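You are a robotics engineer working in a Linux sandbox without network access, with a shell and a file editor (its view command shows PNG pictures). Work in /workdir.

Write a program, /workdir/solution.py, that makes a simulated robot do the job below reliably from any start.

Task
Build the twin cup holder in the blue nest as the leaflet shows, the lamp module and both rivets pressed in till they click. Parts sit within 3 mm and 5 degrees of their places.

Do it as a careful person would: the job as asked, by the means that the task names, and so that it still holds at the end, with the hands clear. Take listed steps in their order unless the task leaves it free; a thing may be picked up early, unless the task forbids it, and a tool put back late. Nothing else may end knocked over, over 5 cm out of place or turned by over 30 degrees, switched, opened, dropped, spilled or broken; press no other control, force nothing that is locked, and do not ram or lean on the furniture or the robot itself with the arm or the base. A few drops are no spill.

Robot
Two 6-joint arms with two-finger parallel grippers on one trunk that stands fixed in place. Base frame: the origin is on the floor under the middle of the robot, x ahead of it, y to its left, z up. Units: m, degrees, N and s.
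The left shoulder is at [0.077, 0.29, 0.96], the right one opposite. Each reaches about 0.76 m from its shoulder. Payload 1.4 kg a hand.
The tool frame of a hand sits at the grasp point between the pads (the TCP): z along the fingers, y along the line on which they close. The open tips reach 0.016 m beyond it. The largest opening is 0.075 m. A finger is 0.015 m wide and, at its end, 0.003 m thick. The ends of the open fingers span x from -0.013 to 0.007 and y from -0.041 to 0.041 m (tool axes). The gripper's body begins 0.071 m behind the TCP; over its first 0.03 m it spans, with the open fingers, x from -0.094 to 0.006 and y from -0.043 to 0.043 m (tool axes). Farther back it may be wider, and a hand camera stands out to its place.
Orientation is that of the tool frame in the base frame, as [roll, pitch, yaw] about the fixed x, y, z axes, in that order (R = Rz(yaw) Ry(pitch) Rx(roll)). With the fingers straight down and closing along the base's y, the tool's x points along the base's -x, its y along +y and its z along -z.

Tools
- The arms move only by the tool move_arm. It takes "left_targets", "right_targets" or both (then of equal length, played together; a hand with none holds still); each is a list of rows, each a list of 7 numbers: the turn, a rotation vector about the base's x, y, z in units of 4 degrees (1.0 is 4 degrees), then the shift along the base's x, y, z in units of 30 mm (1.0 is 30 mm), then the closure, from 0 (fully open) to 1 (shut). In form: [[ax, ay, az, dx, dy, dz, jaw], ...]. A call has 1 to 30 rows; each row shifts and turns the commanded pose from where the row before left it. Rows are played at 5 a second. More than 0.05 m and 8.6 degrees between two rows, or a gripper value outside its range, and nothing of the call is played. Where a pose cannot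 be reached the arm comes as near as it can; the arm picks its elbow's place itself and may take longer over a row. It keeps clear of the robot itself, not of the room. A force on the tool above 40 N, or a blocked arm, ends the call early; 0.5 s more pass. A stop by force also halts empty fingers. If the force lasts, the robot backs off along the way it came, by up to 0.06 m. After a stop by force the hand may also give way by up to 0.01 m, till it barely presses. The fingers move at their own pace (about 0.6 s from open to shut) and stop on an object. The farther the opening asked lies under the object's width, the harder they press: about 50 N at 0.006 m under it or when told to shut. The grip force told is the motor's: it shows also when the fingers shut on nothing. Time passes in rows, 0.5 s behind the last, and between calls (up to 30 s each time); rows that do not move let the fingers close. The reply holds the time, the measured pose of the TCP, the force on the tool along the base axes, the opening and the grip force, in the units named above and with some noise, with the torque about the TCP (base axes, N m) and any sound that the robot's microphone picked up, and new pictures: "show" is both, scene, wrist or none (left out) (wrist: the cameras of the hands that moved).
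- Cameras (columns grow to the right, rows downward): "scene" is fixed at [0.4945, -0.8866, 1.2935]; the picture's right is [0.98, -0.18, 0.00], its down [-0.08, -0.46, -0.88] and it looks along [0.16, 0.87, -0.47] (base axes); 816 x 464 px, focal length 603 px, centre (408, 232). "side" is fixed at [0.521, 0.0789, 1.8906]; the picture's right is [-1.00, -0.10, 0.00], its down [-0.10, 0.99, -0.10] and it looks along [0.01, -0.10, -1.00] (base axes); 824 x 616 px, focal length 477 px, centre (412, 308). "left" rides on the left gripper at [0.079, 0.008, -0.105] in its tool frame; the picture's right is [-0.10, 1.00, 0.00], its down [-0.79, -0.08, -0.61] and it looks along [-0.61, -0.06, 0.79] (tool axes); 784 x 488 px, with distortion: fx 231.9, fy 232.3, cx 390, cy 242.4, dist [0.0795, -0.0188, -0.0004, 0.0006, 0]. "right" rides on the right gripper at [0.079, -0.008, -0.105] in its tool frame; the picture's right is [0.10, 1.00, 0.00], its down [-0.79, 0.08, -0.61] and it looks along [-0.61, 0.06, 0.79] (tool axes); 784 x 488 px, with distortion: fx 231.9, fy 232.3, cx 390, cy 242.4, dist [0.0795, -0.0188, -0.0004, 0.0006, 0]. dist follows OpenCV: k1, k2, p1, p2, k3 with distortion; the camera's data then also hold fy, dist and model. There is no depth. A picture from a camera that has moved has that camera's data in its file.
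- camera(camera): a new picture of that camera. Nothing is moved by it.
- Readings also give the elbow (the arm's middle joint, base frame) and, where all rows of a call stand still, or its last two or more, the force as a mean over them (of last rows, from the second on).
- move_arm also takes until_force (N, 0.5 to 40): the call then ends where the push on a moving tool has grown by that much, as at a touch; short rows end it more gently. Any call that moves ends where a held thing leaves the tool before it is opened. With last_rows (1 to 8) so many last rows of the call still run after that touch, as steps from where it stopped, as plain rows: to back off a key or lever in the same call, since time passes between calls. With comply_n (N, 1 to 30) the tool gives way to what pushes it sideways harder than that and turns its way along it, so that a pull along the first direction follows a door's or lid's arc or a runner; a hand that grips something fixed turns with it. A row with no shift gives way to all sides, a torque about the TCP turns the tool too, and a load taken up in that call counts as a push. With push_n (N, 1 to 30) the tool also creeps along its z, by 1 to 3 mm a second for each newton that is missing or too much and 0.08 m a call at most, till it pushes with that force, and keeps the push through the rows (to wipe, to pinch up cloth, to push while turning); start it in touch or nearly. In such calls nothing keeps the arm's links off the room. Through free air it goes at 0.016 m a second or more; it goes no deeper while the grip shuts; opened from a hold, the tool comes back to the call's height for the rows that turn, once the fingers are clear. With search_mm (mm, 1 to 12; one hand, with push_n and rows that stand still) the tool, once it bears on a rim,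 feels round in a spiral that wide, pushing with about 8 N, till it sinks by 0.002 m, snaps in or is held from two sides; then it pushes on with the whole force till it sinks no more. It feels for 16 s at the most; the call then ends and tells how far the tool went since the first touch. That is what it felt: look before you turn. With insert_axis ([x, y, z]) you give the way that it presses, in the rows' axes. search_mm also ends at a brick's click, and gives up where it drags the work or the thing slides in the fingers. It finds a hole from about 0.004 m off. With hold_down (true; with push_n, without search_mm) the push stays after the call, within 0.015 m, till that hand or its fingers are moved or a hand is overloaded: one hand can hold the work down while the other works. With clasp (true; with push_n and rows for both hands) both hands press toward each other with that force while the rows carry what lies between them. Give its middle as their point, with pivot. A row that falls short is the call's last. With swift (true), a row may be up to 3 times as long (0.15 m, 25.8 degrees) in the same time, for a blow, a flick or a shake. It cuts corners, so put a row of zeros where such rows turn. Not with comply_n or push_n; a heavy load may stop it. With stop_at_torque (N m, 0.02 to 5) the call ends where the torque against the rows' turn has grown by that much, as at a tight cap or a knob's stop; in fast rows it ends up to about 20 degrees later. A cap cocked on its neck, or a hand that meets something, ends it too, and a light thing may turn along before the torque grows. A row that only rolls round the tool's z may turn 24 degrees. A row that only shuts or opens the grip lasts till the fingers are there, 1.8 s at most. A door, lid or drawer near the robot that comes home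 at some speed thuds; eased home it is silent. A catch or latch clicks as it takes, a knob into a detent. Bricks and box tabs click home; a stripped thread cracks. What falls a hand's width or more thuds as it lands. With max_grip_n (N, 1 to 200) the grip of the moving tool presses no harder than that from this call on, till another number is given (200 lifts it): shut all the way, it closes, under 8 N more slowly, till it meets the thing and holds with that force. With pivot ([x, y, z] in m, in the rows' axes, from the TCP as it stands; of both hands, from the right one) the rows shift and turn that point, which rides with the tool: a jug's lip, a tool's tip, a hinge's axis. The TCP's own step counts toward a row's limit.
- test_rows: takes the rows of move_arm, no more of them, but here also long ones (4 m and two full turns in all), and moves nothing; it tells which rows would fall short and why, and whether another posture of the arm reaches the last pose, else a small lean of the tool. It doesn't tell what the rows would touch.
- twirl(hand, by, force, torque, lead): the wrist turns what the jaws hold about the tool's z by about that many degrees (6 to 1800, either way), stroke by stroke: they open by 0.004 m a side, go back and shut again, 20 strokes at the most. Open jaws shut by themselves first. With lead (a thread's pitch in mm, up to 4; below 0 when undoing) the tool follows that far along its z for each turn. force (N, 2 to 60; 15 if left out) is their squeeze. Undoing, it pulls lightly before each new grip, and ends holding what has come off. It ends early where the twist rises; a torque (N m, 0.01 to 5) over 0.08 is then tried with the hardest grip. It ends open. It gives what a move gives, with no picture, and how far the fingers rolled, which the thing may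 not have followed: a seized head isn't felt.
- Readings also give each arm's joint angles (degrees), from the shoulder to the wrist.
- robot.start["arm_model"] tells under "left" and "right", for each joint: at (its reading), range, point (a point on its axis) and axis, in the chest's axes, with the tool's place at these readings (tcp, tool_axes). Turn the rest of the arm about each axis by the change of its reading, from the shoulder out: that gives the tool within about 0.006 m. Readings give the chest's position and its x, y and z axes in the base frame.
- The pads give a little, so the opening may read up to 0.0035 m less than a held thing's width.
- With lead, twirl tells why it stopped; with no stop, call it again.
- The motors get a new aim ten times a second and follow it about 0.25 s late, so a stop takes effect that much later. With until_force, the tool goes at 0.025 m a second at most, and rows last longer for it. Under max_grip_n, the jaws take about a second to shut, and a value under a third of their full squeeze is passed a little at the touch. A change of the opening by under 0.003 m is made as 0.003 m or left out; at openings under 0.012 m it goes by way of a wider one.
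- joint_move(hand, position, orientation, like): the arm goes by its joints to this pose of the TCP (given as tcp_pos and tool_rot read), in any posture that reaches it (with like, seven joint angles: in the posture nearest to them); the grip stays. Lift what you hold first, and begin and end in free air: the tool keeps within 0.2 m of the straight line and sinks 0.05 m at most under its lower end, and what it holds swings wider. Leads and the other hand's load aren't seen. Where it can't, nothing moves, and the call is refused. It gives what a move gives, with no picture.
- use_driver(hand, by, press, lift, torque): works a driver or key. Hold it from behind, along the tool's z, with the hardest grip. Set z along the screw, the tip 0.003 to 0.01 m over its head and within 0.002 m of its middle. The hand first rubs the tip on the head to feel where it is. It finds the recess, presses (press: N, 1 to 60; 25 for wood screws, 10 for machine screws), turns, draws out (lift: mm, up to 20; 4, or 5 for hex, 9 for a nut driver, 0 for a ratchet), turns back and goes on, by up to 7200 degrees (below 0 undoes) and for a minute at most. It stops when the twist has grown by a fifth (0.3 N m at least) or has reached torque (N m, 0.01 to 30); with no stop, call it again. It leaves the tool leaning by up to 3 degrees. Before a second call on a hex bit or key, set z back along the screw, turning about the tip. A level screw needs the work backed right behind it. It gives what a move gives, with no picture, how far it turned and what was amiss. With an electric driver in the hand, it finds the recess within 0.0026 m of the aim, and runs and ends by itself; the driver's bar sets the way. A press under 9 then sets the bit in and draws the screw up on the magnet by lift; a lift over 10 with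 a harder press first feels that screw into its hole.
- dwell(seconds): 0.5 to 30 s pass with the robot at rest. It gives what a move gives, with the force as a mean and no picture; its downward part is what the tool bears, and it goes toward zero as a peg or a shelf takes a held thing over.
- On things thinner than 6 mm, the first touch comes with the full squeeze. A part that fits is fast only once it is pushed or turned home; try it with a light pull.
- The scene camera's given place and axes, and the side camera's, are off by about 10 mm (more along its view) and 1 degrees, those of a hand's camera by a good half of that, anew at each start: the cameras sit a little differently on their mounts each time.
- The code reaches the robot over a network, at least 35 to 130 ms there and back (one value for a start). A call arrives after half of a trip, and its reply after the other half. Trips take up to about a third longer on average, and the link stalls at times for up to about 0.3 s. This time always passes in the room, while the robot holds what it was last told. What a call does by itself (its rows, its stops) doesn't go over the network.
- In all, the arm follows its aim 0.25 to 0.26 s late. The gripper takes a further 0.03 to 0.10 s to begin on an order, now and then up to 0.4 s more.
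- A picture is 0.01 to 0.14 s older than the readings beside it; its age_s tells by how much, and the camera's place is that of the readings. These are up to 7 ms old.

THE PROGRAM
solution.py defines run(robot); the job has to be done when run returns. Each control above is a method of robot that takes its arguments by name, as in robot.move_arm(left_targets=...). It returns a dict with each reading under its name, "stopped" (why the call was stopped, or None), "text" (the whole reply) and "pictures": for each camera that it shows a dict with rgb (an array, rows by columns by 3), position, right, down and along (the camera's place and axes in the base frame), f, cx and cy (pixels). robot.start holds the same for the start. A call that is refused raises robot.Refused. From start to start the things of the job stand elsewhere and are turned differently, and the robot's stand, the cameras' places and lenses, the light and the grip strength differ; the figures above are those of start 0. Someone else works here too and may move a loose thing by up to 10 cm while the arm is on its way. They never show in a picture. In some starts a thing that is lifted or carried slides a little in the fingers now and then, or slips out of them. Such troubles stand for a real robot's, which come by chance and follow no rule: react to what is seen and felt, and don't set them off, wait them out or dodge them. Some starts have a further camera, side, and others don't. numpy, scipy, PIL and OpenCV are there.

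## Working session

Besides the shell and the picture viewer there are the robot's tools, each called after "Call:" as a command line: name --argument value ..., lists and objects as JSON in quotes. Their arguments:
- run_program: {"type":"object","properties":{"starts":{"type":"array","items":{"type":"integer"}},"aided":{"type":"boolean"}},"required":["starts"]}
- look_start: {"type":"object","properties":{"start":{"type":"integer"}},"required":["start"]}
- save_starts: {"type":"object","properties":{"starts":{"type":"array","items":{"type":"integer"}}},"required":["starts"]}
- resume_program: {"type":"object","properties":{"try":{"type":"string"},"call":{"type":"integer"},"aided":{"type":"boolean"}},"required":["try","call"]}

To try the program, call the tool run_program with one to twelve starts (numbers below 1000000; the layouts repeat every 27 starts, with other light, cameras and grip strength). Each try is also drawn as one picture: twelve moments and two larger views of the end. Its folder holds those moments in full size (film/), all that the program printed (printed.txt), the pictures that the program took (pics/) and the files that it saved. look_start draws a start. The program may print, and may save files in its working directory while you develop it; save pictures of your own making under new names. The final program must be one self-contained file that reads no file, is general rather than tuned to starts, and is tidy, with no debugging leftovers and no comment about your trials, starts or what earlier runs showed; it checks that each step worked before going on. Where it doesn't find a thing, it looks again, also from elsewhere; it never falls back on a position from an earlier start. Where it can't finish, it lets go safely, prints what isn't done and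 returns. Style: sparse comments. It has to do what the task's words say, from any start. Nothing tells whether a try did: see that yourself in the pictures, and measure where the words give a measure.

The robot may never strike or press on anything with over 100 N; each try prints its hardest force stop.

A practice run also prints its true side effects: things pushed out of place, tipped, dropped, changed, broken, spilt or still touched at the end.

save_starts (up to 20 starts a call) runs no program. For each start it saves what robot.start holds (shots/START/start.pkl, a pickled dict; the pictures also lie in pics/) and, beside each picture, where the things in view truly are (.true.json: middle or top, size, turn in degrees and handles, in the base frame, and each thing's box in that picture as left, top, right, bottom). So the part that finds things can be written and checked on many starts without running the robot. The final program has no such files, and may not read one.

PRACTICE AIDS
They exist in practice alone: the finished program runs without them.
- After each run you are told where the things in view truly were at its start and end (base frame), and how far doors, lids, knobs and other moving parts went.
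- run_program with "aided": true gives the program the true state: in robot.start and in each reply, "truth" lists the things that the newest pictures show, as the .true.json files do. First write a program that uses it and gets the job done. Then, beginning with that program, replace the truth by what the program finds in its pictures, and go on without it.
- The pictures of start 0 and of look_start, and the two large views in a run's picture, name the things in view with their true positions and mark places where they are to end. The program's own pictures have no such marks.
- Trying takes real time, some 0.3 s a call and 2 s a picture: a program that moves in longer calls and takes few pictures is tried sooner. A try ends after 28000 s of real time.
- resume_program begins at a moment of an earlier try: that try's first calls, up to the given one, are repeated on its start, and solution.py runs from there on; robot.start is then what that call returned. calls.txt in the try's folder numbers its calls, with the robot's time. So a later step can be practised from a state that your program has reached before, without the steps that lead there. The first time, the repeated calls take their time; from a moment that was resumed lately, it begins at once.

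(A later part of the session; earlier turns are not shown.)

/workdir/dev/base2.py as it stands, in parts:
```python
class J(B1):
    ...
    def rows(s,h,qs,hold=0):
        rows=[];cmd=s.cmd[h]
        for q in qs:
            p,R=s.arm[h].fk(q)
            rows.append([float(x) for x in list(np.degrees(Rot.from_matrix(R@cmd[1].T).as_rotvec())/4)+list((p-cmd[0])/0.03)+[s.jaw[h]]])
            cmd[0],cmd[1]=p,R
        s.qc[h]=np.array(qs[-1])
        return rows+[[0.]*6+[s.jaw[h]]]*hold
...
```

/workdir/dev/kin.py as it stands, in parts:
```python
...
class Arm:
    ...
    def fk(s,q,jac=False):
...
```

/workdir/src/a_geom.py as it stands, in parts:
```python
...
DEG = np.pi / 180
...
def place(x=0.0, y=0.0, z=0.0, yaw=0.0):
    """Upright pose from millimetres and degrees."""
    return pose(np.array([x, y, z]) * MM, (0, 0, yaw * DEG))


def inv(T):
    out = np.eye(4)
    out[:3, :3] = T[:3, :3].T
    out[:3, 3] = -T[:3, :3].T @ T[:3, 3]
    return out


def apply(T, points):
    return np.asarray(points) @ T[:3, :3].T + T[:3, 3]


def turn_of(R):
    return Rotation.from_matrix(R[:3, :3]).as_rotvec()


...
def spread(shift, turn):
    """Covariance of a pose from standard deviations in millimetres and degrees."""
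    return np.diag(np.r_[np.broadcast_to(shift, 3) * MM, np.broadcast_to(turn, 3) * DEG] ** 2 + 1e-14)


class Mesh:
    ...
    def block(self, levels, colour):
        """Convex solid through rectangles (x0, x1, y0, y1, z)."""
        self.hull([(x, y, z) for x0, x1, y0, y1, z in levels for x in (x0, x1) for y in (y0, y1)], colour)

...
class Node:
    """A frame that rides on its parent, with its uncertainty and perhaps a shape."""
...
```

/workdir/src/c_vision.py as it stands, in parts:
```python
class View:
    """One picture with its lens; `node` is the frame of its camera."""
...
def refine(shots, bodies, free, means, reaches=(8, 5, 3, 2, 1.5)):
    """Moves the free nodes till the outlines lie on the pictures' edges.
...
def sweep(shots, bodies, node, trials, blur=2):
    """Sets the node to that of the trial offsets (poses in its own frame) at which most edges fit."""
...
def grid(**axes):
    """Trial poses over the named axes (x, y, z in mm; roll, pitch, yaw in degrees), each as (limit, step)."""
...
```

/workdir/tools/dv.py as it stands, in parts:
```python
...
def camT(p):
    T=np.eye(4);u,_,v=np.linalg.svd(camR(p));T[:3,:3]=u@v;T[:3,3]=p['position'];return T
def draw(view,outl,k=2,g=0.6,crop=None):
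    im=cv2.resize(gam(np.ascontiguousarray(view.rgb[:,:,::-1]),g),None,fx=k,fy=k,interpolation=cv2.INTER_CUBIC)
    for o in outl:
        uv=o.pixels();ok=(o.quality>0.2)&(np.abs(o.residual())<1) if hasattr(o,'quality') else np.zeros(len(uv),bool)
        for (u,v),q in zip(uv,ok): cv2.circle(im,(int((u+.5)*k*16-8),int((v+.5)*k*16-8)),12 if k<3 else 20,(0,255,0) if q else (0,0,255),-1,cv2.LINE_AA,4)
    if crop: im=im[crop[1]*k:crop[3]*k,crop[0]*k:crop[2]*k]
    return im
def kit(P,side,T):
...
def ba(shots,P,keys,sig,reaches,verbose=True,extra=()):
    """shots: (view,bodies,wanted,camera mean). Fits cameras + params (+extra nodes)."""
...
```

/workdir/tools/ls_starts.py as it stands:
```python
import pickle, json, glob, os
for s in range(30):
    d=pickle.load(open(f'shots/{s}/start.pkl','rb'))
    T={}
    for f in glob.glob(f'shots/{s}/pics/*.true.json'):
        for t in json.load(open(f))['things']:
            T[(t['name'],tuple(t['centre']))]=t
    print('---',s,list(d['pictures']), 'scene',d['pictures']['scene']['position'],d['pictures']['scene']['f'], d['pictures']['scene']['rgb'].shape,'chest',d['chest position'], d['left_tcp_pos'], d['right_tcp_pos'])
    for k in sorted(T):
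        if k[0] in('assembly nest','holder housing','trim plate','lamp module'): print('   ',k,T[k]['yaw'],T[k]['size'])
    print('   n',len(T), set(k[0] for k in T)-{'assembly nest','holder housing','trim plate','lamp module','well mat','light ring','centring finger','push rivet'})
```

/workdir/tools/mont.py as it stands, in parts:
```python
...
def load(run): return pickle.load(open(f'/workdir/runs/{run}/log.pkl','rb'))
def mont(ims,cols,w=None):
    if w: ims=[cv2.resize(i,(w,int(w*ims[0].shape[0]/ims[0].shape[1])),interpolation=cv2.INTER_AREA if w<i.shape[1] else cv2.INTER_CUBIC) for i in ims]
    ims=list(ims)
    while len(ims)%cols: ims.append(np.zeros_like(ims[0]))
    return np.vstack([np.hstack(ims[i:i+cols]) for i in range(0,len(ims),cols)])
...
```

View /workdir/v/m.png

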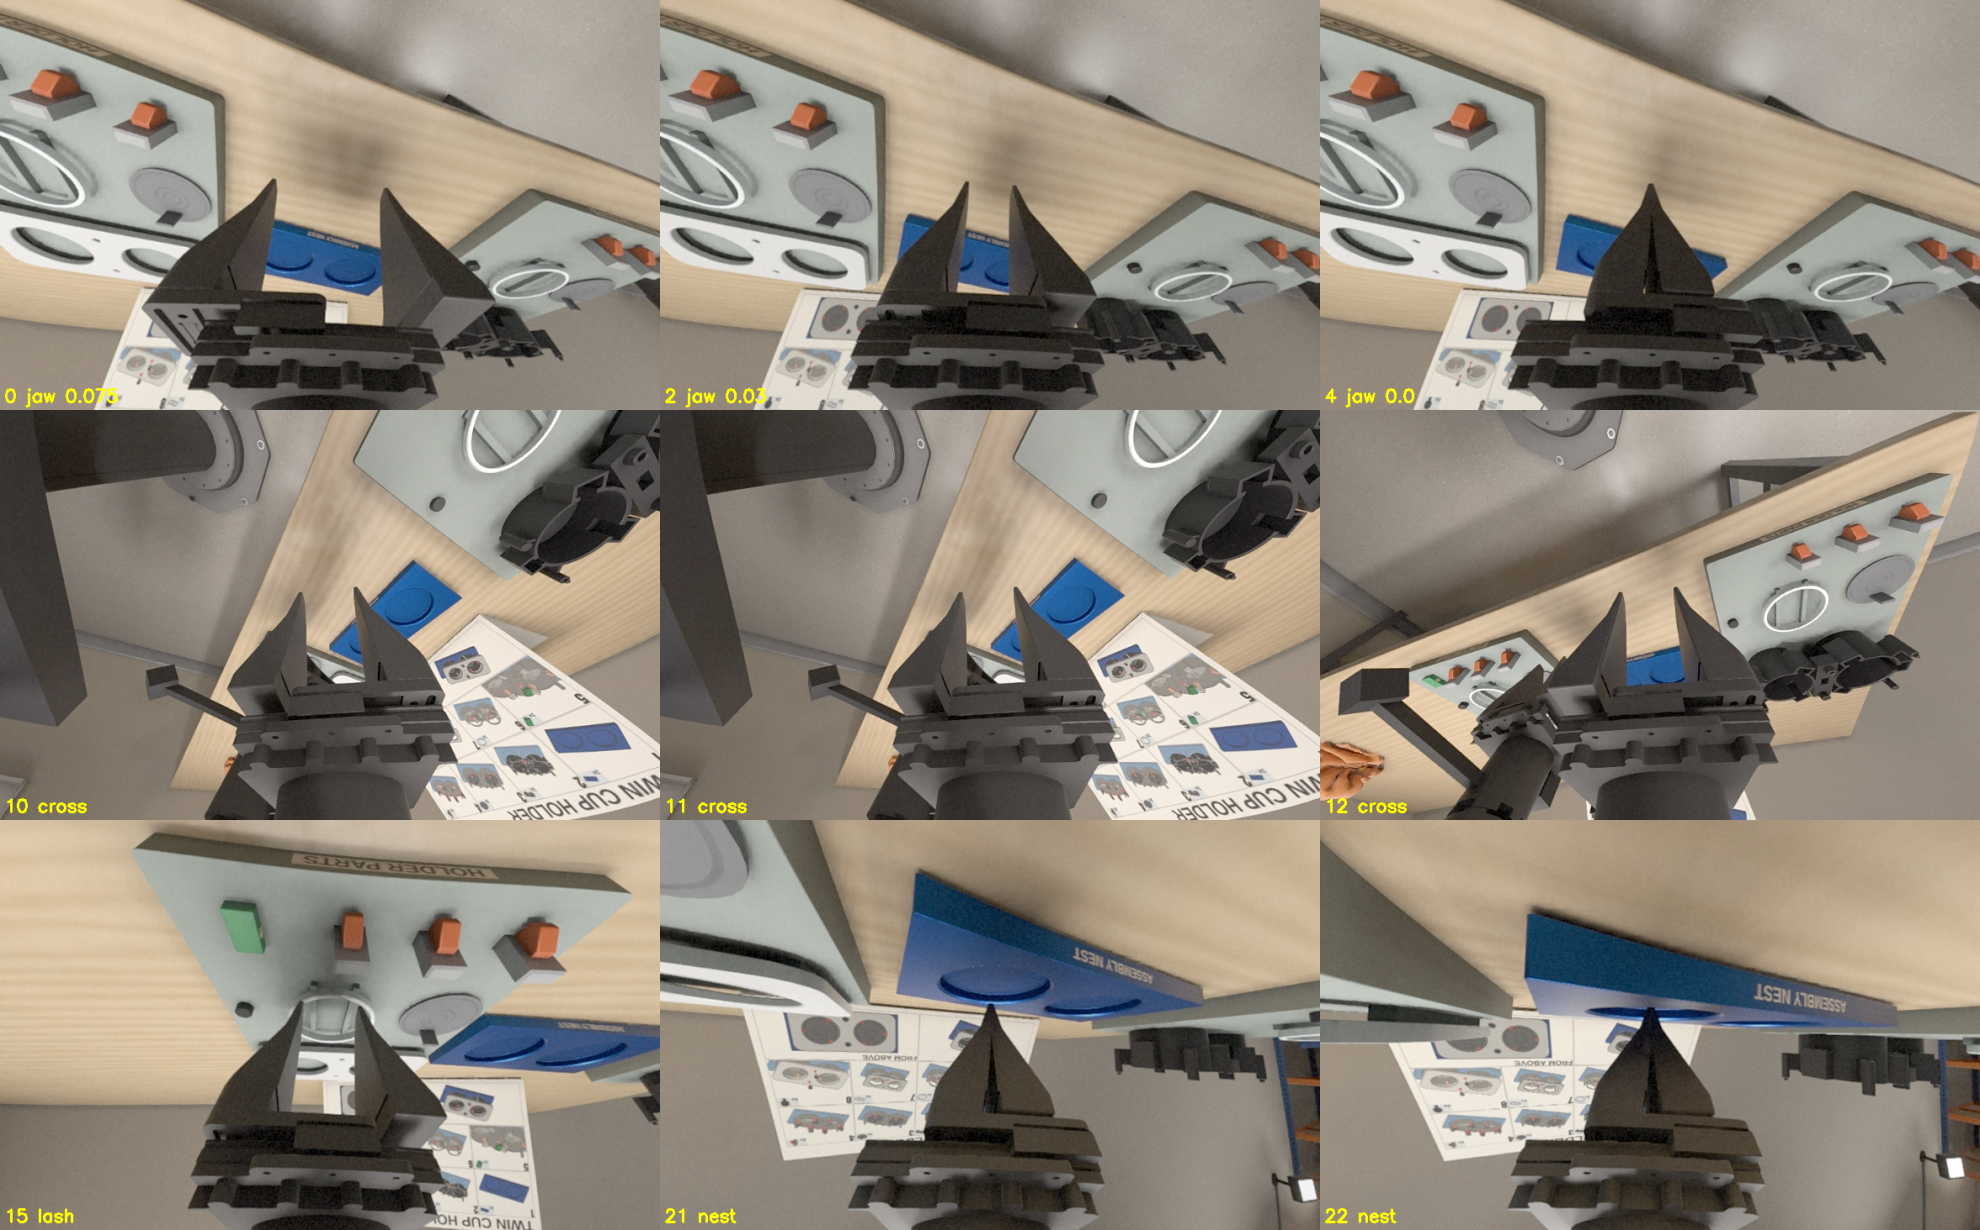

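View /workdir/start0/pics/000_scene.png

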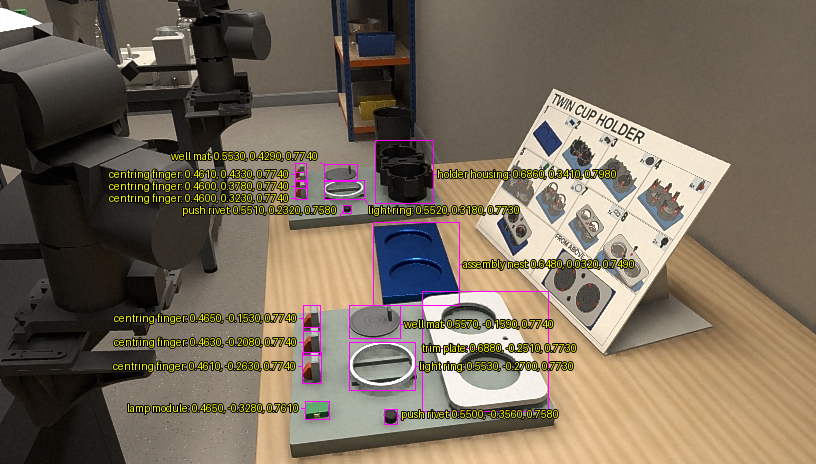

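```bash
cd /workdir && python3 -c "
import pickle,numpy as np
np.set_printoptions(precision=4,suppress=True,linewidth=160)
s=pickle.load(open('shots/0/start.pkl','rb'))
for h in('left','right'):
  for k,v in s['arm_model'][h].items(): print(h,k,np.array(v).tolist())
print([k for k in s])
L=pickle.load(open('runs/008_start0/log.pkl','rb'))
for i,l in enumerate(L):
  c=l['cam']
  if c in('left','right'): print(i,l['tag'],c,l['read'][c+'_joint angles'],l['read'][c+'_tcp_pos'],l['pic'].get('age_s'))
print(L[0]['pic'].keys())
print(L[0]['read'].get('truth'))
"; cat shots/0/*scene*true.json shots/0/pics/*scene*true.json 2>/dev/null | head -60; python3 tools/ls_starts.py | head -40
```

```text
left at [29.12, 12.05, 0.0, 95.48, 71.72, 90.5, 28.79]
left range [[-148.0, 173.0], [-88.0, 118.0], [0.0, 0.0], [2.0, 175.0], [-88.0, 88.0], [2.0, 178.0], [-118.0, 118.0]]
left point [[0.06, 0.3, -0.0409], [0.0775, 0.2902, 0.0], [0.0775, 0.2902, 0.0], [0.1256, 0.2634, 0.2582], [0.3455, 0.1409, 0.2416], [0.3809, 0.1213, 0.1681], [0.3469, 0.1405, 0.1323]]
left axis [[0.0, 0.0, -1.0], [0.4866, 0.8736, 0.0], [0.0, 0.0, 0.0], [0.4866, 0.8736, 0.0], [0.4866, 0.8736, 0.0], [0.8735, -0.4866, 0.0131], [-0.0157, -0.0012, 0.9999]]
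left slides [False, False, False, False, False, False, False]
left tcp [0.305, 0.1409, 0.0006]
left tool_axes [[-0.9999, 0.0056, -0.0157], [0.0056, 1.0, 0.0013], [0.0157, 0.0012, -0.9999]]
right at [-32.91, 5.44, 0.0, 103.72, 71.81, 91.02, -32.97]
right range [[-148.0, 173.0], [-88.0, 118.0], [0.0, 0.0], [2.0, 175.0], [-88.0, 88.0], [2.0, 178.0], [-118.0, 118.0]]
right point [[0.06, -0.3, -0.0409], [0.0768, -0.3108, 0.0], [0.0768, -0.3108, 0.0], [0.0978, -0.3244, 0.2628], [0.3086, -0.4609, 0.2391], [0.3407, -0.4817, 0.1644], [0.3067, -0.4604, 0.1298]]
right axis [[0.0, 0.0, 1.0], [0.5433, 0.8395, 0.0], [0.0, 0.0, 0.0], [0.5433, 0.8395, 0.0], [0.5433, 0.8395, 0.0], [-0.8394, 0.5433, 0.017], [-0.0239, -0.0058, -0.9997]]
right slides [False, False, False, False, False, False, False]
right tcp [0.2596, -0.4612, -0.0001]
right tool_axes [[-0.9997, -0.0011, 0.0239], [-0.0012, 1.0, -0.0058], [-0.0239, -0.0058, -0.9997]]
['stopped', 'text', 'time', 'left_tcp_pos', 'left_tool_rot', 'left_ft_force', 'left_torque', 'left_finger_gap', 'left_grip_force', 'left_joint angles', 'left_elbow', 'right_tcp_pos', 'right_tool_rot', 'right_ft_force', 'right_torque', 'right_finger_gap', 'right_grip_force', 'right_joint angles', 'right_elbow', 'chest position', 'chest axes', 'pictures', 'arm_model']
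0 jaw 0.075 right [37.3, 58.3, 0.0, 49.7, 63.7, 92.6, 21.9] [0.4446, 0.004, 0.8357] 0.107
1 jaw 0.0489 right [37.3, 58.3, 0.0, 49.7, 63.7, 92.8, 21.9] [0.4447, 0.004, 0.8356] 0.13
2 jaw 0.03 right [37.3, 58.9, 0.0, 49.0, 64.1, 92.7, 21.9] [0.4452, 0.0041, 0.834] 0.133
3 jaw 0.0109 right [37.3, 58.9, 0.0, 49.0, 64.1, 92.7, 21.9] [0.4451, 0.0041, 0.8338] 0.13
4 jaw 0.0 right [37.3, 58.9, 0.0, 49.1, 64.1, 92.7, 21.9] [0.4449, 0.0041, 0.8337] 0.129
5 jaw 0.075 left [31.5, 47.1, 0.0, 71.3, 54.2, 91.8, 16.8] [0.437, 0.0604, 0.8319] 0.131
6 jaw 0.0489 left [31.5, 47.1, 0.0, 71.3, 54.1, 91.9, 16.8] [0.4374, 0.0603, 0.8319] 0.121
7 jaw 0.03 left [31.6, 47.1, 0.0, 71.3, 53.9, 92.0, 16.8] [0.4381, 0.0599, 0.8317] 0.101
8 jaw 0.0109 left [31.6, 47.1, 0.0, 71.3, 53.9, 92.0, 16.8] [0.4381, 0.0598, 0.8316] 0.124
9 jaw 0.0 left [31.6, 47.2, 0.0, 71.2, 53.9, 92.0, 16.8] [0.4383, 0.0597, 0.8313] 0.114
10 cross left [27.1, 41.4, 0.0, 55.1, 80.7, 90.1, -28.4] [0.4414, 0.1287, 0.9482] 0.131
11 cross left [26.9, 41.4, 0.0, 55.2, 80.5, 89.6, -29.3] [0.4426, 0.1286, 0.9475] 0.122
12 cross left [25.7, 27.2, 0.0, 86.9, 64.9, 90.9, 8.3] [0.3736, 0.1451, 0.9085] 0.12
15 lash right [4.0, 31.9, 0.0, 102.1, 21.0, 91.4, 3.5] [0.4979, -0.271, 0.8211] 0.126
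16 lash right [4.5, 31.9, 0.0, 101.8, 21.2, 92.2, 3.9] [0.4991, -0.2689, 0.8219] 0.106
17 lash right [4.4, 31.4, 0.0, 101.2, 20.0, 92.1, 3.8] [0.5089, -0.2689, 0.8303] 0.118
18 lash right [4.2, 33.9, 0.0, 101.9, 21.8, 92.0, 3.7] [0.4911, -0.271, 0.8066] 0.108
19 lash right [3.9, 33.3, 0.0, 101.8, 21.5, 92.2, 3.3] [0.4948, -0.2741, 0.8118] 0.131
20 lash right [4.5, 33.1, 0.0, 101.8, 21.4, 91.3, 4.0] [0.4951, -0.2666, 0.813] 0.11
21 nest right [26.9, 56.9, 0.0, 72.8, 1.0, 93.6, 3.4] [0.6179, -0.0261, 0.8041] 0.121
22 nest right [27.0, 62.3, 0.0, 72.4, -9.4, 93.6, 3.4] [0.6343, -0.0166, 0.7779] 0.132
dict_keys(['position', 'right', 'down', 'along', 'f', 'cx', 'cy', 'fy', 'dist', 'model', 'age_s', 'rgb'])
[{'name': 'assembly nest', 'centre': [0.648, 0.032, 0.749], 'size': [0.25, 0.124, 0.018], 'yaw': -94.0, 'tilt': 0, 'foot_top_z': [0.74, 0.758]}, {'name': 'holder housing', 'centre': [0.686, 0.341, 0.798], 'size': [0.226, 0.112, 0.073], 'yaw': -91.0, 'tilt': 0, 'foot_top_z': [0.762, 0.835]}, {'name': 'trim plate', 'centre': [0.688, -0.251, 0.773], 'size': [0.238, 0.122, 0.008], 'yaw': -92.0, 'tilt': 0, 'foot_top_z': [0.769, 0.777]}, {'name': 'well mat', 'centre': [0.553, 0.429, 0.774], 'size': [0.075, 0.075, 0.024], 'yaw': -91.0, 'tilt': 0, 'foot_top_z': [0.762, 0.786]}, {'name': 'light ring', 'centre': [0.552, 0.318, 0.773], 'size': [0.084, 0.086, 0.009], 'yaw': -91.0, 'tilt': 0, 'foot_top_z': [0.769, 0.778]}, {'name': 'centring finger', 'centre': [0.461, 0.433, 0.774], 'size': [0.02, 0.022, 0.044], 'yaw': -91.0, 'tilt': 0, 'foot_top_z': [0.752, 0.795]}, {'name': 'centring finger', 'centre': [0.46, 0.378, 0.774], 'size': [0.02, 0.022, 0.044], 'yaw': -91.0, 'tilt': 0, 'foot_top_z': [0.752, 0.795]}, {'name': 'centring finger', 'centre': [0.46, 0.323, 0.774], 'size': [0.02, 0.022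, 0.044], 'yaw': -91.0, 'tilt': 0, 'foot_top_z': [0.752, 0.795]}, {'name': 'well mat', 'centre': [0.557, -0.159, 0.774], 'size': [0.075, 0.075, 0.024], 'yaw': -92.0, 'tilt': 0, 'foot_top_z': [0.762, 0.786]}, {'name': 'light ring', 'centre': [0.553, -0.27, 0.773], 'size': [0.084, 0.086, 0.009], 'yaw': -92.0, 'tilt': 0, 'foot_top_z': [0.769, 0.778]}, {'name': 'centring finger', 'centre': [0.465, -0.153, 0.774], 'size': [0.02, 0.022, 0.044], 'yaw': -92.0, 'tilt': 0, 'foot_top_z': [0.752, 0.795]}, {'name': 'centring finger', 'centre': [0.463, -0.208, 0.774], 'size': [0.02, 0.022, 0.044], 'yaw': -92.0, 'tilt': 0, 'foot_top_z': [0.752, 0.795]}, {'name': 'centring finger', 'centre': [0.461, -0.263, 0.774], 'size': [0.02, 0.022, 0.044], 'yaw': -92.0, 'tilt': 0, 'foot_top_z': [0.752, 0.795]}, {'name': 'push rivet', 'centre': [0.551, 0.232, 0.758], 'size': [0.016, 0.016, 0.028], 'yaw': -91.0, 'tilt': 0, 'foot_top_z': [0.744, 0.772]}, {'name': 'push rivet', 'centre': [0.55, -0.356, 0.758], 'size': [0.016, 0.016, 0.028], 'yaw': -92.0, 'tilt': 0, 'foot_top_z': [0.744, 0.772]}, {'name': 'lamp module', 'centre': [0.465, -0.328, 0.761], 'size': [0.018, 0.028, 0.022], 'yaw': -92.0, 'tilt': 0, 'foot_top_z': [0.75, 0.771]}]
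{"time_s": 0.0, "things": [{"name": "assembly nest", "centre": [0.648, 0.032, 0.749], "size": [0.25, 0.124, 0.018], "yaw": -94.0, "tilt": 0, "foot_top_z": [0.74, 0.758], "box": [373, 222, 459, 305]}, {"name": "holder housing", "centre": [0.686, 0.341, 0.798], "size": [0.226, 0.112, 0.073], "yaw": -91.0, "tilt": 0, "foot_top_z": [0.762, 0.835], "box": [375, 140, 433, 203]}, {"name": "trim plate", "centre": [0.688, -0.251, 0.773], "size": [0.238, 0.122, 0.008], "yaw": -92.0, "tilt": 0, "foot_top_z": [0.769, 0.777], "box": [422, 291, 548, 411]}, {"name": "well mat", "centre": [0.553, 0.429, 0.774], "size": [0.075, 0.075, 0.024], "yaw": -91.0, "tilt": 0, "foot_top_z": [0.762, 0.786], "box": [324, 164, 357, 181]}, {"name": "light ring", "centre": [0.552, 0.318, 0.773], "size": [0.084, 0.086, 0.009], "yaw": -91.0, "tilt": 0, "foot_top_z": [0.769, 0.778], "box": [324, 180, 364, 199]}, {"name": "centring finger", "centre": [0.461, 0.433, 0.774], "size": [0.02, 0.022, 0.044], "yaw": -91.0, "tilt": 0, "foot_top_z": [0.752, 0.795], "box": [295, 163, 306, 180]}, {"name": "centring finger", "centre": [0.46, 0.378, 0.774], "size": [0.02, 0.022, 0.044], "yaw": -91.0, "tilt": 0, "foot_top_z": [0.752, 0.795], "box": [295, 172, 306, 188]}, {"name": "centring finger", "centre": [0.46, 0.323, 0.774], "size": [0.02, 0.022, 0.044], "yaw": -91.0, "tilt": 0, "foot_top_z": [0.752, 0.795], "box": [295, 181, 307, 199]}, {"name": "well mat", "centre": [0.557, -0.159, 0.774], "size": [0.075, 0.075, 0.024], "yaw": -92.0, "tilt": 0, "foot_top_z": [0.762, 0.786], "box": [349, 305, 400, 338]}, {"name": "light ring", "centre": [0.553, -0.27, 0.773], "size": [0.084, 0.086, 0.009], "yaw": -92.0, "tilt": 0, "foot_top_z": [0.769, 0.778], "box": [349, 342, 415, 390]}, {"name": "centring finger", "centre": [0.465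, -0.153, 0.774], "size": [0.02, 0.022, 0.044], "yaw": -92.0, "tilt": 0, "foot_top_z": [0.752, 0.795], "box": [303, 305, 320, 331]}, {"name": "centring finger", "centre": [0.463, -0.208, 0.774], "size": [0.02, 0.022, 0.044], "yaw": -92.0, "tilt": 0, "foot_top_z": [0.752, 0.795], "box": [303, 327, 320, 355]}, {"name": "centring finger", "centre": [0.461, -0.263, 0.774], "size": [0.02, 0.022, 0.044], "yaw": -92.0, "tilt": 0, "foot_top_z": [0.752, 0.795], "box": [302, 352, 321, 383]}, {"name": "push rivet", "centre": [0.551, 0.232, 0.758], "size": [0.016, 0.016, 0.028], "yaw": -91.0, "tilt": 0, "foot_top_z": [0.744, 0.772], "box": [343, 205, 351, 213]}, {"name": "push rivet", "centre": [0.55, -0.356, 0.758], "size": [0.016, 0.016, 0.028], "yaw": -92.0, "tilt": 0, "foot_top_z": [0.744, 0.772], "box": [384, 409, 397, 424]}, {"name": "lamp module", "centre": [0.465, -0.328, 0.761], "size": [0.018, 0.028, 0.022], "yaw": -92.0, "tilt": 0, "foot_top_z": [0.75, 0.771], "box": [305, 401, 329, 419]}]}--- 0 ['scene', 'right', 'left', 'side'] scene [ 0.4945 -0.8866  1.2935] 603.0 (464, 816, 3) chest [0.0001, -0.0001, 0.9597] [0.3051, 0.1408, 0.9603] [0.2593, -0.4611, 0.9598]
    ('assembly nest', (0.648, 0.032, 0.749)) -94.0 [0.25, 0.124, 0.018]
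    ('holder housing', (0.686, 0.341, 0.798)) -91.0 [0.226, 0.112, 0.073]
    ('lamp module', (0.465, -0.328, 0.761)) -92.0 [0.018, 0.028, 0.022]
    ('trim plate', (0.688, -0.251, 0.773)) -92.0 [0.238, 0.122, 0.008]
   n 16 set()
--- 1 ['scene', 'right', 'left', 'side'] scene [ 0.5189 -0.9159  1.1197] 602.4 (464, 816, 3) chest [-0.0, 0.0001, 0.9598] [0.3178, 0.1099, 0.9602] [0.2908, -0.1622, 1.0023]
    ('assembly nest', (0.598, -0.003, 0.749)) -72.0 [0.25, 0.124, 0.018]
    ('holder housing', (0.629, 0.295, 0.798)) -93.0 [0.226, 0.112, 0.073]
    ('lamp module', (0.397, -0.397, 0.761)) -90.0 [0.018, 0.028, 0.022]
    ('trim plate', (0.617, -0.311, 0.773)) -90.0 [0.238, 0.122, 0.008]
   n 16 set()
--- 2 ['scene', 'right', 'left', 'side'] scene [-0.0579  1.1349  1.176 ] 637.4 (464, 816, 3) chest [-0.0001, 0.0001, 0.9599] [0.2756, 0.4436, 1.0011] [0.306, -0.5459, 0.9617]
    ('assembly nest', (0.681, 0.002, 0.749)) -106.0 [0.25, 0.124, 0.018]
    ('holder housing', (0.689, 0.289, 0.798)) -90.0 [0.226, 0.112, 0.073]
    ('lamp module', (0.463, -0.387, 0.761)) -96.0 [0.018, 0.028, 0.022]
    ('trim plate', (0.691, -0.325, 0.773)) -96.0 [0.238, 0.122, 0.008]
   n 16 set()
--- 3 ['scene', 'right', 'left', 'side'] scene [0.461  0.95   1.1483] 630.5 (464, 816, 3) chest [0.0, -0.0, 0.9601] [0.353, 0.1783, 0.9611] [0.2614, -0.4628, 0.9889]
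    ('assembly nest', (0.639, 0.032, 0.749)) -89.0 [0.25, 0.124, 0.018]
    ('holder housing', (0.69, 0.351, 0.798)) -86.0 [0.226, 0.112, 0.073]
    ('lamp module', (0.454, -0.328, 0.761)) -92.0 [0.018, 0.028, 0.022]
    ('trim plate', (0.676, -0.249, 0.773)) -92.0 [0.238, 0.122, 0.008]
   n 16 set()
--- 4 ['scene', 'right', 'left', 'side'] scene [0.1044 0.8121 1.1422] 637.4 (464, 816, 3) chest [0.0002, -0.0001, 0.9599] [0.315, 0.1175, 0.988] [0.2474, -0.4835, 0.9888]
    ('assembly nest', (0.616, 0.005, 0.749)) -98.0 [0.25, 0.124, 0.018]
    ('holder housing', (0.64, 0.299, 0.798)) -88.0 [0.226, 0.112, 0.073]
    ('lamp module', (0.411, -0.392, 0.761)) -94.0 [0.018, 0.028, 0.022]
    ('trim plate', (0.636, -0.322, 0.773)) -94.0 [0.238, 0.122, 0.008]
   n 16 set()
--- 5 ['scene', 'right', 'left', 'side'] scene [ 0.0431 -0.7735  1.0521] 637.4 (464, 816, 3) chest [0.0002, -0.0002, 0.96] [0.2764, 0.4426, 0.9932] [0.3492, -0.1855, 0.961]
    ('assembly nest', (0.597, -0.004, 0.749)) -85.0 [0.25, 0.124, 0.018]
    ('holder housing', (0.641, 0.278, 0.798)) -91.0 [0.226, 0.112, 0.073]
    ('lamp module', (0.407, -0.369, 0.761)) -91.0 [0.018, 0.028, 0.022]
    ('trim plate', (0.628, -0.288, 0.773)) -91.0 [0.238, 0.122, 0.008]
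   n 16 set()
--- 6 ['scene', 'right', 'left', 'side'] scene [-0.0463 -1.1766  1.1142] 637.4 (464, 816, 3) chest [-0.0, -0.0001, 0.9599] [0.3206, 0.0908, 0.9616] [0.2963, -0.1542, 1.0269]
    ('assembly nest', (0.597, -0.003, 0.749)) -102.0 [0.25, 0.124, 0.018]
    ('holder housing', (0.634, 0.311, 0.798)) -90.0 [0.226, 0.112, 0.073]
    ('lamp module', (0.398, -0.382, 0.761)) -97.0 [0.018, 0.028, 0.022]
```

```bash
cd /workdir && cat > tools/fit3.py <<'EOF'
from dv import *
from kin import Arm
L=load('008_start0')
P=pickle.load(open('/workdir/dev/ba1.pkl','rb'))[0]
P['az0']=7
KR=kit(P,'right',place(688,-251,762,-2))
S=[];prev=np.eye(4)
for i in range(15,21):
    l=L[i];K=KR
    mean=camT(l['pic']);n=Node('cam',None,mean@prev,spread(10,4));v=View(l['pic'],n);v.size[1]=215;v.i=i
    if i==15:
        s=sweep([(v,K)],K,n,grid(roll=(6,1),pitch=(6,1),yaw=(4,2)),3)
        s=sweep([(v,K)],K,n,grid(x=(8,4),y=(8,4),z=(8,4),roll=(2,1),pitch=(2,1)),2)
    o,C=refine([(v,K)],K,[n],[mean],(8,6,4,3,2,1.5))
    prev=inv(mean)@n.local
    S.append((v,K,K,mean))
outs=ba(S,P,['fz'],.01,(3,2,2,1.5),extra=[(b,b.local.copy()) for b in KR[1:] if not setattr(b,'cov',spread((1,1,.3),(.3,.3,2)))])
for v,K,W,mean in S:
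    r=L[v.i]['read'];tcp=np.r_[r['right_tcp_pos']]
    D=v.node.local@inv(mean)
    print(v.i,r['right_joint angles'],'tcp err',(apply(D,tcp)-tcp)*1000,'rot',turn_of(D)/DEG)
ims=[draw(s[0],[o],1,crop=(100,0,780,260)) for s,o in zip(S,outs)]
cv2.imwrite('/workdir/v/m.png',mont(ims,2))
EOF
cd tools && time python3 fit3.py
```

```text
3 median 0.16 4685
2 median 0.115 4571
2 median 0.112 4570
1.5 median 0.111 4510
fz=44.16
15 [4.0, 31.9, 0.0, 102.1, 21.0, 91.4, 3.5] tcp err [ 0.9102 -3.3985 -9.866 ] rot [ 1.0548  5.6615 -3.1138]
16 [4.5, 31.9, 0.0, 101.8, 21.2, 92.2, 3.9] tcp err [ 0.5321 -1.2215 -9.9997] rot [ 0.8685  5.6153 -2.9305]
17 [4.4, 31.4, 0.0, 101.2, 20.0, 92.1, 3.8] tcp err [  1.2544  -1.8554 -10.4378] rot [ 0.9865  5.5742 -2.8804]
18 [4.2, 33.9, 0.0, 101.9, 21.8, 92.0, 3.7] tcp err [  0.0895  -1.3384 -10.4257] rot [ 0.7918  5.8116 -2.9779]
19 [3.9, 33.3, 0.0, 101.8, 21.5, 92.2, 3.3] tcp err [  0.4677  -3.9822 -10.5769] rot [ 0.83    5.7781 -3.234 ]
20 [4.5, 33.1, 0.0, 101.8, 21.4, 91.3, 4.0] tcp err [  0.2624  -0.8026 -10.4101] rot [ 0.9409  5.7604 -2.9126]
real	0m2.866s
user	0m3.176s
sys	0m0.339s
```

View /workdir/v/m.png

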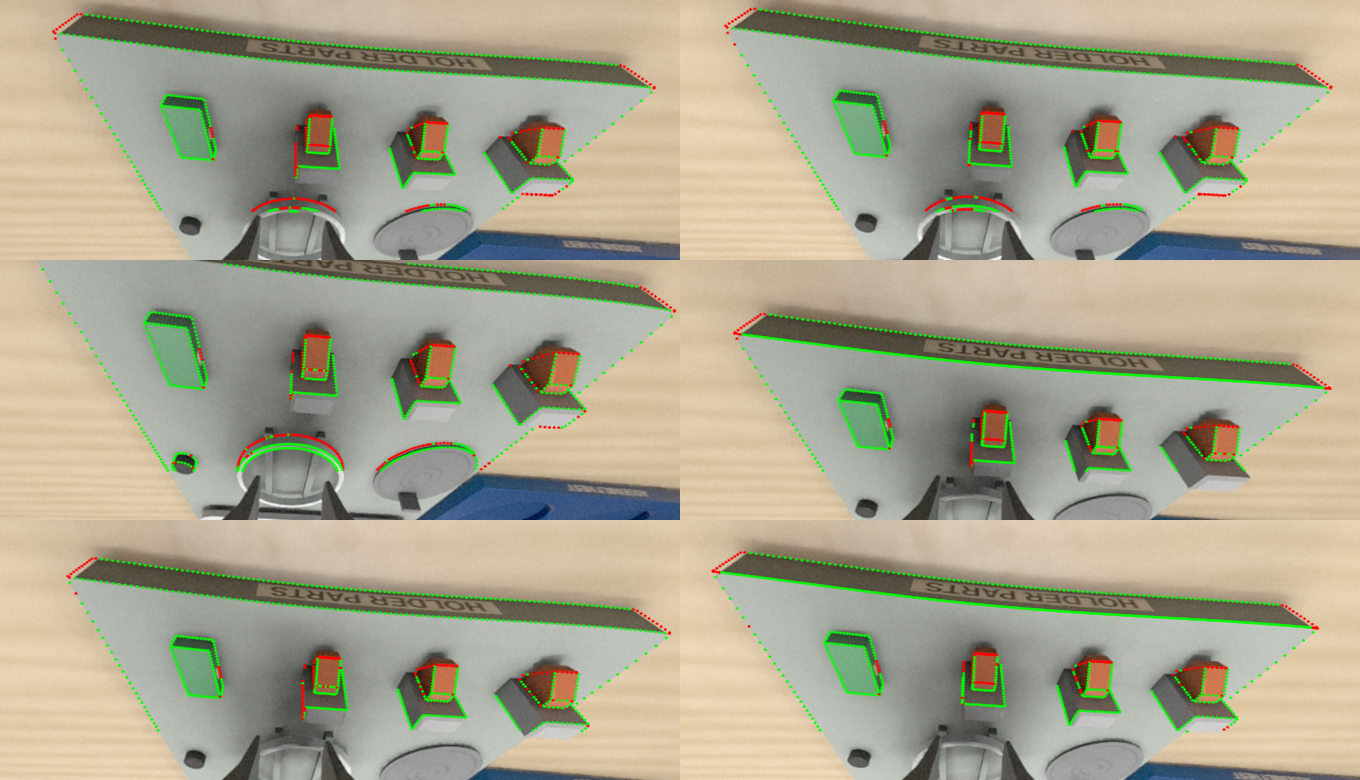

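```bash
cd /workdir && cat > tools/fit4.py <<'EOF'
from dv import *
from kin import Arm
L=load('005_start11')
P,cams=pickle.load(open('/workdir/dev/ba1.pkl','rb'))
st=pickle.load(open('/workdir/shots/11/start.pkl','rb'))
for h,org in(('left',[.576,.273,.762]),('right',[.597,-.303,.762])):
    A=Arm(st['arm_model'][h]);rows=[];ys=[];ii=[]
    for i,T in cams:
        l=L[i]
        if l['cam']!=h: continue
        q=np.array(l['read'][h+'_joint angles'])[[0,1,3,4,5,6]]
        p,R,J,Pj=A.fk(q,True);mean=camT(l['pic'])
        D=T@inv(mean);y=np.r_[(apply(D,p)-p)*1000,turn_of(D)/DEG]
        Jd=np.r_[J[:3]*1000*DEG,J[3:]]
        # gravity torque of point masses
        ms=[(1.2,(Pj[1]+Pj[2])/2,2),(1.0,(Pj[2]+Pj[3])/2,3),(.4,Pj[4],4),(.9,p+R@[-.04,0,-.1],6)]
        tau=np.array([sum(m*np.cross(c-Pj[j],[0,0,-9.81])@J[3:,j] for m,c,n in ms if j<n) for j in range(6)])
        def tw(Rf,c): return np.block([[Rf,np.cross(Rf.T,p-c).T*1000*DEG],[np.zeros((3,3)),Rf]])
        M=np.c_[Jd,Jd*tau,Jd*np.sign(tau),tw(mean[:3,:3],mean[:3,3]),tw(np.eye(3),np.array(org))]
        rows.append(M);ys.append(y);ii.append((i,q,tau))
    M=np.vstack(rows);y=np.concatenate(ys);W=np.tile([1/1.,1/1.,1/1.,1/.25,1/.25,1/.25],len(ys))
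    for name,sg in(('offs',np.r_[[1.5]*6,[1e-3]*6,[1e-3]*6]),('offs+flex',np.r_[[1.5]*6,[1e-3,.2,.3,1,1,1],[1e-3]*6]),('offs+flex+lash',np.r_[[1.5]*6,[1e-3,.2,.3,1,1,1],[1e-3,1e-3,1e-3,.4,.4,.4]])):
        sg=np.r_[sg,[5]*3,[1]*3,[.5,.5,.3,.01,.01,.4]]
        x=np.linalg.solve((M*W[:,None]).T@(M*W[:,None])+np.diag(1/sg**2),(M*W[:,None]).T@(y*W))
        r=(y-M@x).reshape(-1,6);print(h,name,'rms',r.std(0).round(2));print('  off',x[:6].round(2),'flex',x[6:12].round(2),'lash',x[12:18].round(2),'mount',x[18:24].round(2),x[24:].round(2))
    for (i,q,tau),a,b in zip(ii,ys,r): print(i,q,tau.round(1),a.round(1),b.round(1))
EOF
cd tools && python3 fit4.py; ls ../runs/006_start0 ../runs/007_start0; cat ../dev/ex4.py | head -30
```

```text
left offs rms [1.38 1.19 1.6  0.12 0.1  0.13]
  off [-0.14 -2.6   4.23 -4.76 -0.76 -0.9 ] flex [ 0.  0. -0. -0.  0. -0.] lash [ 0. -0.  0. -0.  0.  0.] mount [-1.84  1.6   3.52  0.05  0.15  0.83] [-1.93  0.04 -0.08  0.   -0.    0.37]
left offs+flex rms [1.23 1.15 1.11 0.15 0.21 0.15]
  off [-0.12 -3.92  3.96 -4.48 -0.78 -0.91] flex [ 0.    0.13  0.08 -0.46  0.11  0.03] lash [ 0. -0.  0. -0.  0.  0.] mount [-1.75  1.94  3.06  0.09  0.25  0.87] [-1.55  0.02 -0.1   0.   -0.    0.35]
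left offs+flex+lash rms [1.23 1.16 1.1  0.14 0.21 0.15]
  off [-0.11 -3.94  3.98 -4.19 -0.76 -0.93] flex [ 0.    0.14  0.08 -0.45 -0.17 -0.07] lash [ 0.   -0.    0.   -0.3   0.07  0.06] mount [-1.72  1.89  3.06  0.1   0.24  0.87] [-1.55  0.02 -0.1   0.   -0.    0.33]
0 [  7.6  30.3 108.3 -12.2 119.4   4.7] [ 0.   8.7  4.9  1.2 -0.2  0. ] [-1.9 -0.8 10.   0.7 -2.5 -0.6] [ 1.2 -0.2 -0.6  0.2  0.3 -0.3]
1 [-5.5 39.4 82.1 15.8 68.5 28.8] [ 0.  10.1  5.3  1.1  0.2 -0. ] [-1.7 -0.5  8.3  1.2 -3.6 -0.7] [-1.8 -0.4  0.3 -0.1 -0.3  0.1]
2 [ 15.1  43.9  68.8  63.3  88.8 -93.6] [ 0.   9.9  4.7  0.3 -0.   0. ] [-1.6 -5.3 -1.7 -1.7 -3.5 -0.8] [-0.4 -0.4 -1.3 -0.1 -0.2  0.2]
3 [ 15.3  31.1  70.3  62.2  89.2 -93.3] [ 0.   8.9  5.   0.6 -0.   0. ] [-1.1 -6.2  0.8 -1.3 -3.5 -0.9] [-0.3 -1.2 -0.   0.1  0.1  0.2]
4 [  1.   33.7  91.1  13.5  64.9 -56.7] [0.  9.4 5.2 1.1 0.2 0. ] [-2.3 -4.6  8.9  0.5 -4.3 -0.6] [ 0.5 -0.5  0.3  0.1  0.1 -0.1]
5 [ -1.7  37.6  83.4  18.5 104.5   2.9] [ 0.   9.9  5.3  1.1 -0.1  0. ] [ 0.3  0.4  7.1  0.8 -2.9 -0.8] [-1.1  1.6  0.4 -0.1 -0.2 -0.2]
6 [   6.4   45.6   63.9   62.4   83.5 -102.9] [ 0.  10.2  4.8  0.4  0.   0. ] [-1.6 -2.8  0.4 -1.  -3.9 -0.7] [-1.3  1.4 -0.7  0.  -0.3  0.2]
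7 [ -13.3   36.8   89.9   23.6   31.8 -100.8] [0.  9.4 4.9 0.8 0.4 0. ] [-6.5 -2.9  9.3  0.6 -4.9 -0. ] [ 0.4  1.6  0.9  0.2 -0.2  0.1]
8 [ -13.6   24.2   90.    24.3   31.8 -101.6] [0.  8.4 5.4 1.  0.4 0. ] [-7.4 -3.4 10.3  0.5 -4.7 -0.3] [ 1.1  1.5  2.6 -0.1  0.2 -0.1]
9 [ 10.4  39.6  81.7  20.4 108.1  16.7] [ 0.  10.1  5.3  1.  -0.1  0. ] [ 0.9 -0.4  6.3  0.4 -2.7 -0.6] [-1.1  0.7 -0.2  0.1 -0.2 -0. ]
10 [ 21.2  49.7  59.4  69.5  91.8 -92.7] [ 0.  10.4  4.6  0.2 -0.1  0. ] [-1.7 -6.7 -3.2 -1.7 -3.3 -0.8] [-1.3 -1.5 -2.3  0.3 -0.3  0.2]
11 [ 10.1  45.2  63.   42.4  69.  -66.3] [ 0.  10.6  5.3  0.9  0.2  0. ] [-1.7 -6.3  5.6 -0.4 -4.5 -0.7] [-3.1 -1.7  0.1  0.1 -0.4 -0. ]
12 [ 14.7  31.7  98.7  10.9 133.3 101.2] [ 0.   8.9  5.   1.  -0.3 -0. ] [-4.   2.6  8.1 -0.4 -1.7 -0.5] [ 1.  -0.8 -0.5  0.3 -0.1  0.1]
right offs rms [0.99 1.63 0.68 0.36 0.13 0.37]
  off [-0.01  0.26 -0.13  0.71  0.06  1.12] flex [ 0. -0. -0.  0. -0. -0.] lash [ 0.  0. -0.  0. -0.  0.] mount [ 1.86  6.72  5.75 -0.11 -0.46  0.1 ] [ 2.37  0.05  0.06 -0.   -0.   -0.37]
right offs+flex rms [0.91 1.62 0.56 0.34 0.15 0.38]
  off [ 0.01  0.16 -0.09  0.61  0.1   1.13] flex [ 0.    0.02 -0.04  0.28 -0.49 -0.03] lash [ 0.  0. -0.  0.  0.  0.] mount [ 1.98  6.51  5.69 -0.06 -0.46  0.14] [ 2.05  0.05  0.06 -0.   -0.   -0.36]
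right offs+flex+lash rms [0.92 1.62 0.56 0.35 0.15 0.37]
  off [ 0.01  0.15 -0.07  0.56  0.1   1.13] flex [ 0.    0.02 -0.04  0.28 -0.52 -0.1 ] lash [ 0.    0.   -0.    0.04  0.01  0.05] mount [ 1.98  6.49  5.69 -0.06 -0.45  0.14] [ 2.05  0.05  0.06 -0.   -0.   -0.36]
15 [ 19.3  13.9 160.4 -50.8 128.8   5.8] [ 0.   4.5  2.7  1.2 -0.2  0. ] [ 6.7  2.7  4.1  0.4  0.  -1.1] [ 0.9 -0.7  0.1 -0.3 -0.2  0.3]
16 [ 19.1  15.2 142.9 -24.5 128.5  -6. ] [ 0.   5.7  3.7  1.1 -0.3  0. ] [ 7.3  4.4  2.3  0.3 -0.1 -1. ] [ 0.5 -0.5 -0.1 -0.2 -0.1  0.5]
17 [ 0.6 39.9 87.8 52.2 88.7 15.9] [ 0.   9.   4.2  0.1  0.  -0. ] [10.4  1.2 -0.4 -0.5  0.6 -1.7] [ 1.1  0.1  0.5 -0.1 -0.1  0.1]
18 [  2.5  13.6 138.7 -11.1  64.6 -34.6] [0.  5.7 4.  1.  0.2 0. ] [ 2.6  5.9  3.5  0.6  1.2 -1.8] [-0.1 -1.8  0.  -0.1 -0.2 -0.2]
19 [  6.4  16.1 120.8  29.8  57.9 -86.1] [0.  6.3 4.2 0.5 0.3 0. ] [-3.7  5.7  2.7  0.1  1.3 -1.8] [-0.6 -2.7 -0.1 -0.1 -0.  -0.1]
20 [-23.2  12.5 164.9 -59.2  98.4   5.7] [ 0.   4.3  2.7  1.4 -0.  -0. ] [ 5.1  3.5  3.7  1.6 -0.  -1.4] [ 0.8  1.8 -0.2  0.3 -0.3 -0.1]
21 [-19.7  44.7  80.   55.2  89.9   5.9] [ 0.   9.6  4.3  0.1  0.  -0. ] [ 9.4  0.9 -0.9  0.1  0.5 -1.9] [ 1.2  0.8  0.1  0.2 -0.2 -0. ]
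22 [-31.4  34.8 103.6  45.   32.5 -91. ] [ 0.   8.   3.7  0.1  0.5 -0. ] [ 1.4 10.1  7.2  1.4  1.4 -1.2] [0.3 2.5 0.5 0.4 0.  0.1]
23 [ -5.3  20.5 129.3 -13.3 103.6   9.9] [ 0.   6.9  4.2  1.1 -0.1  0. ] [ 6.1  1.5  2.8  0.9  0.4 -1.5] [-0.4  0.4 -0.4  0.1 -0.   0.2]
24 [-16.7  51.   68.7  59.7  89.1  49.7] [ 0.  10.3  4.4  0.1  0.  -0. ] [ 6.2 -3.7 -1.   0.1  1.  -1.6] [0.9 2.  0.5 0.1 0.1 0.2]
25 [ -12.5   24.8  121.7   18.3   35.9 -106.1] [0.  6.9 3.8 0.5 0.4 0. ] [-4.8  8.2  3.5  1.   1.8 -1.2] [-0.3  0.6  0.3  0.   0.1  0.1]
26 [ -1.7  31.  105.6  32.7 130.3  86.9] [ 0.   8.   4.2  0.4 -0.3 -0. ] [ 1.4 -5.6  4.7  0.2  0.2 -1.6] [-0.   0.9 -0.1  0.3  0.2  0.1]
27 [ 18.9  21.2 131.6 -18.3  81.4  -8.8] [0.  6.8 4.1 1.2 0.1 0. ] [ 5.5  2.5  2.9  0.1  1.1 -1.7] [ 0.5 -3.2 -0.2 -0.4 -0.2 -0.1]
28 [ 21.2  58.2  54.9  66.5  90.4 -34.7] [ 0.  10.9  4.5  0.1 -0.   0. ] [ 7.3 10.6 -3.4 -1.7  0.2 -3.3] [ 3.7  2.3 -2.  -1.2 -0.1 -1.4]
29 [ 19.3  29.7 110.3  23.3 137.9 104.3] [ 0.   7.9  4.1  0.5 -0.4 -0. ] [ 1.5 -7.4  5.1  0.   0.1 -1.4] [-0.1 -0.3  0.  -0.   0.2  0.2]
30 [-23.2  37.1 101.6  31.6  36.7 -84.8] [0.  8.6 4.  0.4 0.4 0. ] [-0.4  9.4  5.4  1.3  1.6 -1.4] [0.  1.3 0.  0.2 0.  0.1]
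31 [ -0.7  36.6 109.  -23.5  91.2   3.8] [ 0.   9.2  4.7  1.4 -0.  -0. ] [ 5.3  1.   3.7  1.1  0.8 -1.4] [-0.  -0.7  0.5  0.  -0.1  0. ]
32 [ 14.7  57.   56.3  59.   95.7 -79.2] [ 0.  11.   4.7  0.4 -0.1  0. ] [-2.4  5.6 -2.3  0.   0.5 -1.8] [ 0.2 -2.1  0.7  0.   0.2  0.1]
33 [ -3.7  49.2  73.8  37.3  53.4 -91.3] [ 0.  10.5  4.8  0.6  0.3  0. ] [-3.9  7.3  1.7  0.6  1.6 -1.5] [-0.1 -0.4  0.5 -0.1  0.1  0.1]
../runs/006_start0:
calls.txt
film
film.png
pics
printed.txt
rec.pkl
solution.py

../runs/007_start0:
calls.txt
film
film.png
pics
printed.txt
rec.pkl
solution.py
def run(robot):
    b=B1(robot)
    h='right';A=b.arm[h]
    cmd=[*b.pose(h)]
    rec=[]
    def send(qs,hold=0,**k):
        rows=[]
        for q in qs:
            p,R=A.fk(q)
            rows.append([float(x) for x in list(np.degrees(Rot.from_matrix(R@cmd[1].T).as_rotvec())/4)+list((p-cmd[0])/0.03)+[0]])
            cmd[0],cmd[1]=p,R
        o=b.call('move_arm',right_targets=rows+[[0.]*7]*hold,**k)
        rec.append(dict(qc=qs[-1],read={k:v for k,v in o.items() if k not in('pictures','text','truth')}))
        return o
    q0=b.q(h)
    q1,e=A.ik(np.array([0.5,-0.1,0.87]),down(25,25),q0)
    send([q0+(q1-q0)*t for t in np.linspace(0,1,25)[1:]],2)
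    for i in range(4):
        o=b.call('dwell',seconds=1);print(b.q(h)-q1.round(1),o['right_tcp_pos'])
    print(o['text'])
    for j in range(6):
        seq=list(np.arange(0.25,2.6,0.25))+list(np.arange(2.25,-2.6,-0.25))+list(np.arange(-2.25,0.1,0.25))
        s=''
        for a in seq:
            q=q1.copy();q[j]+=a
            send([q]);s+='%.1f '%(b.q(h)-q1)[j]
        print(j,s,(b.q(h)-q1).round(1))
    pickle.dump(rec,open('rec.pkl','wb'))
```

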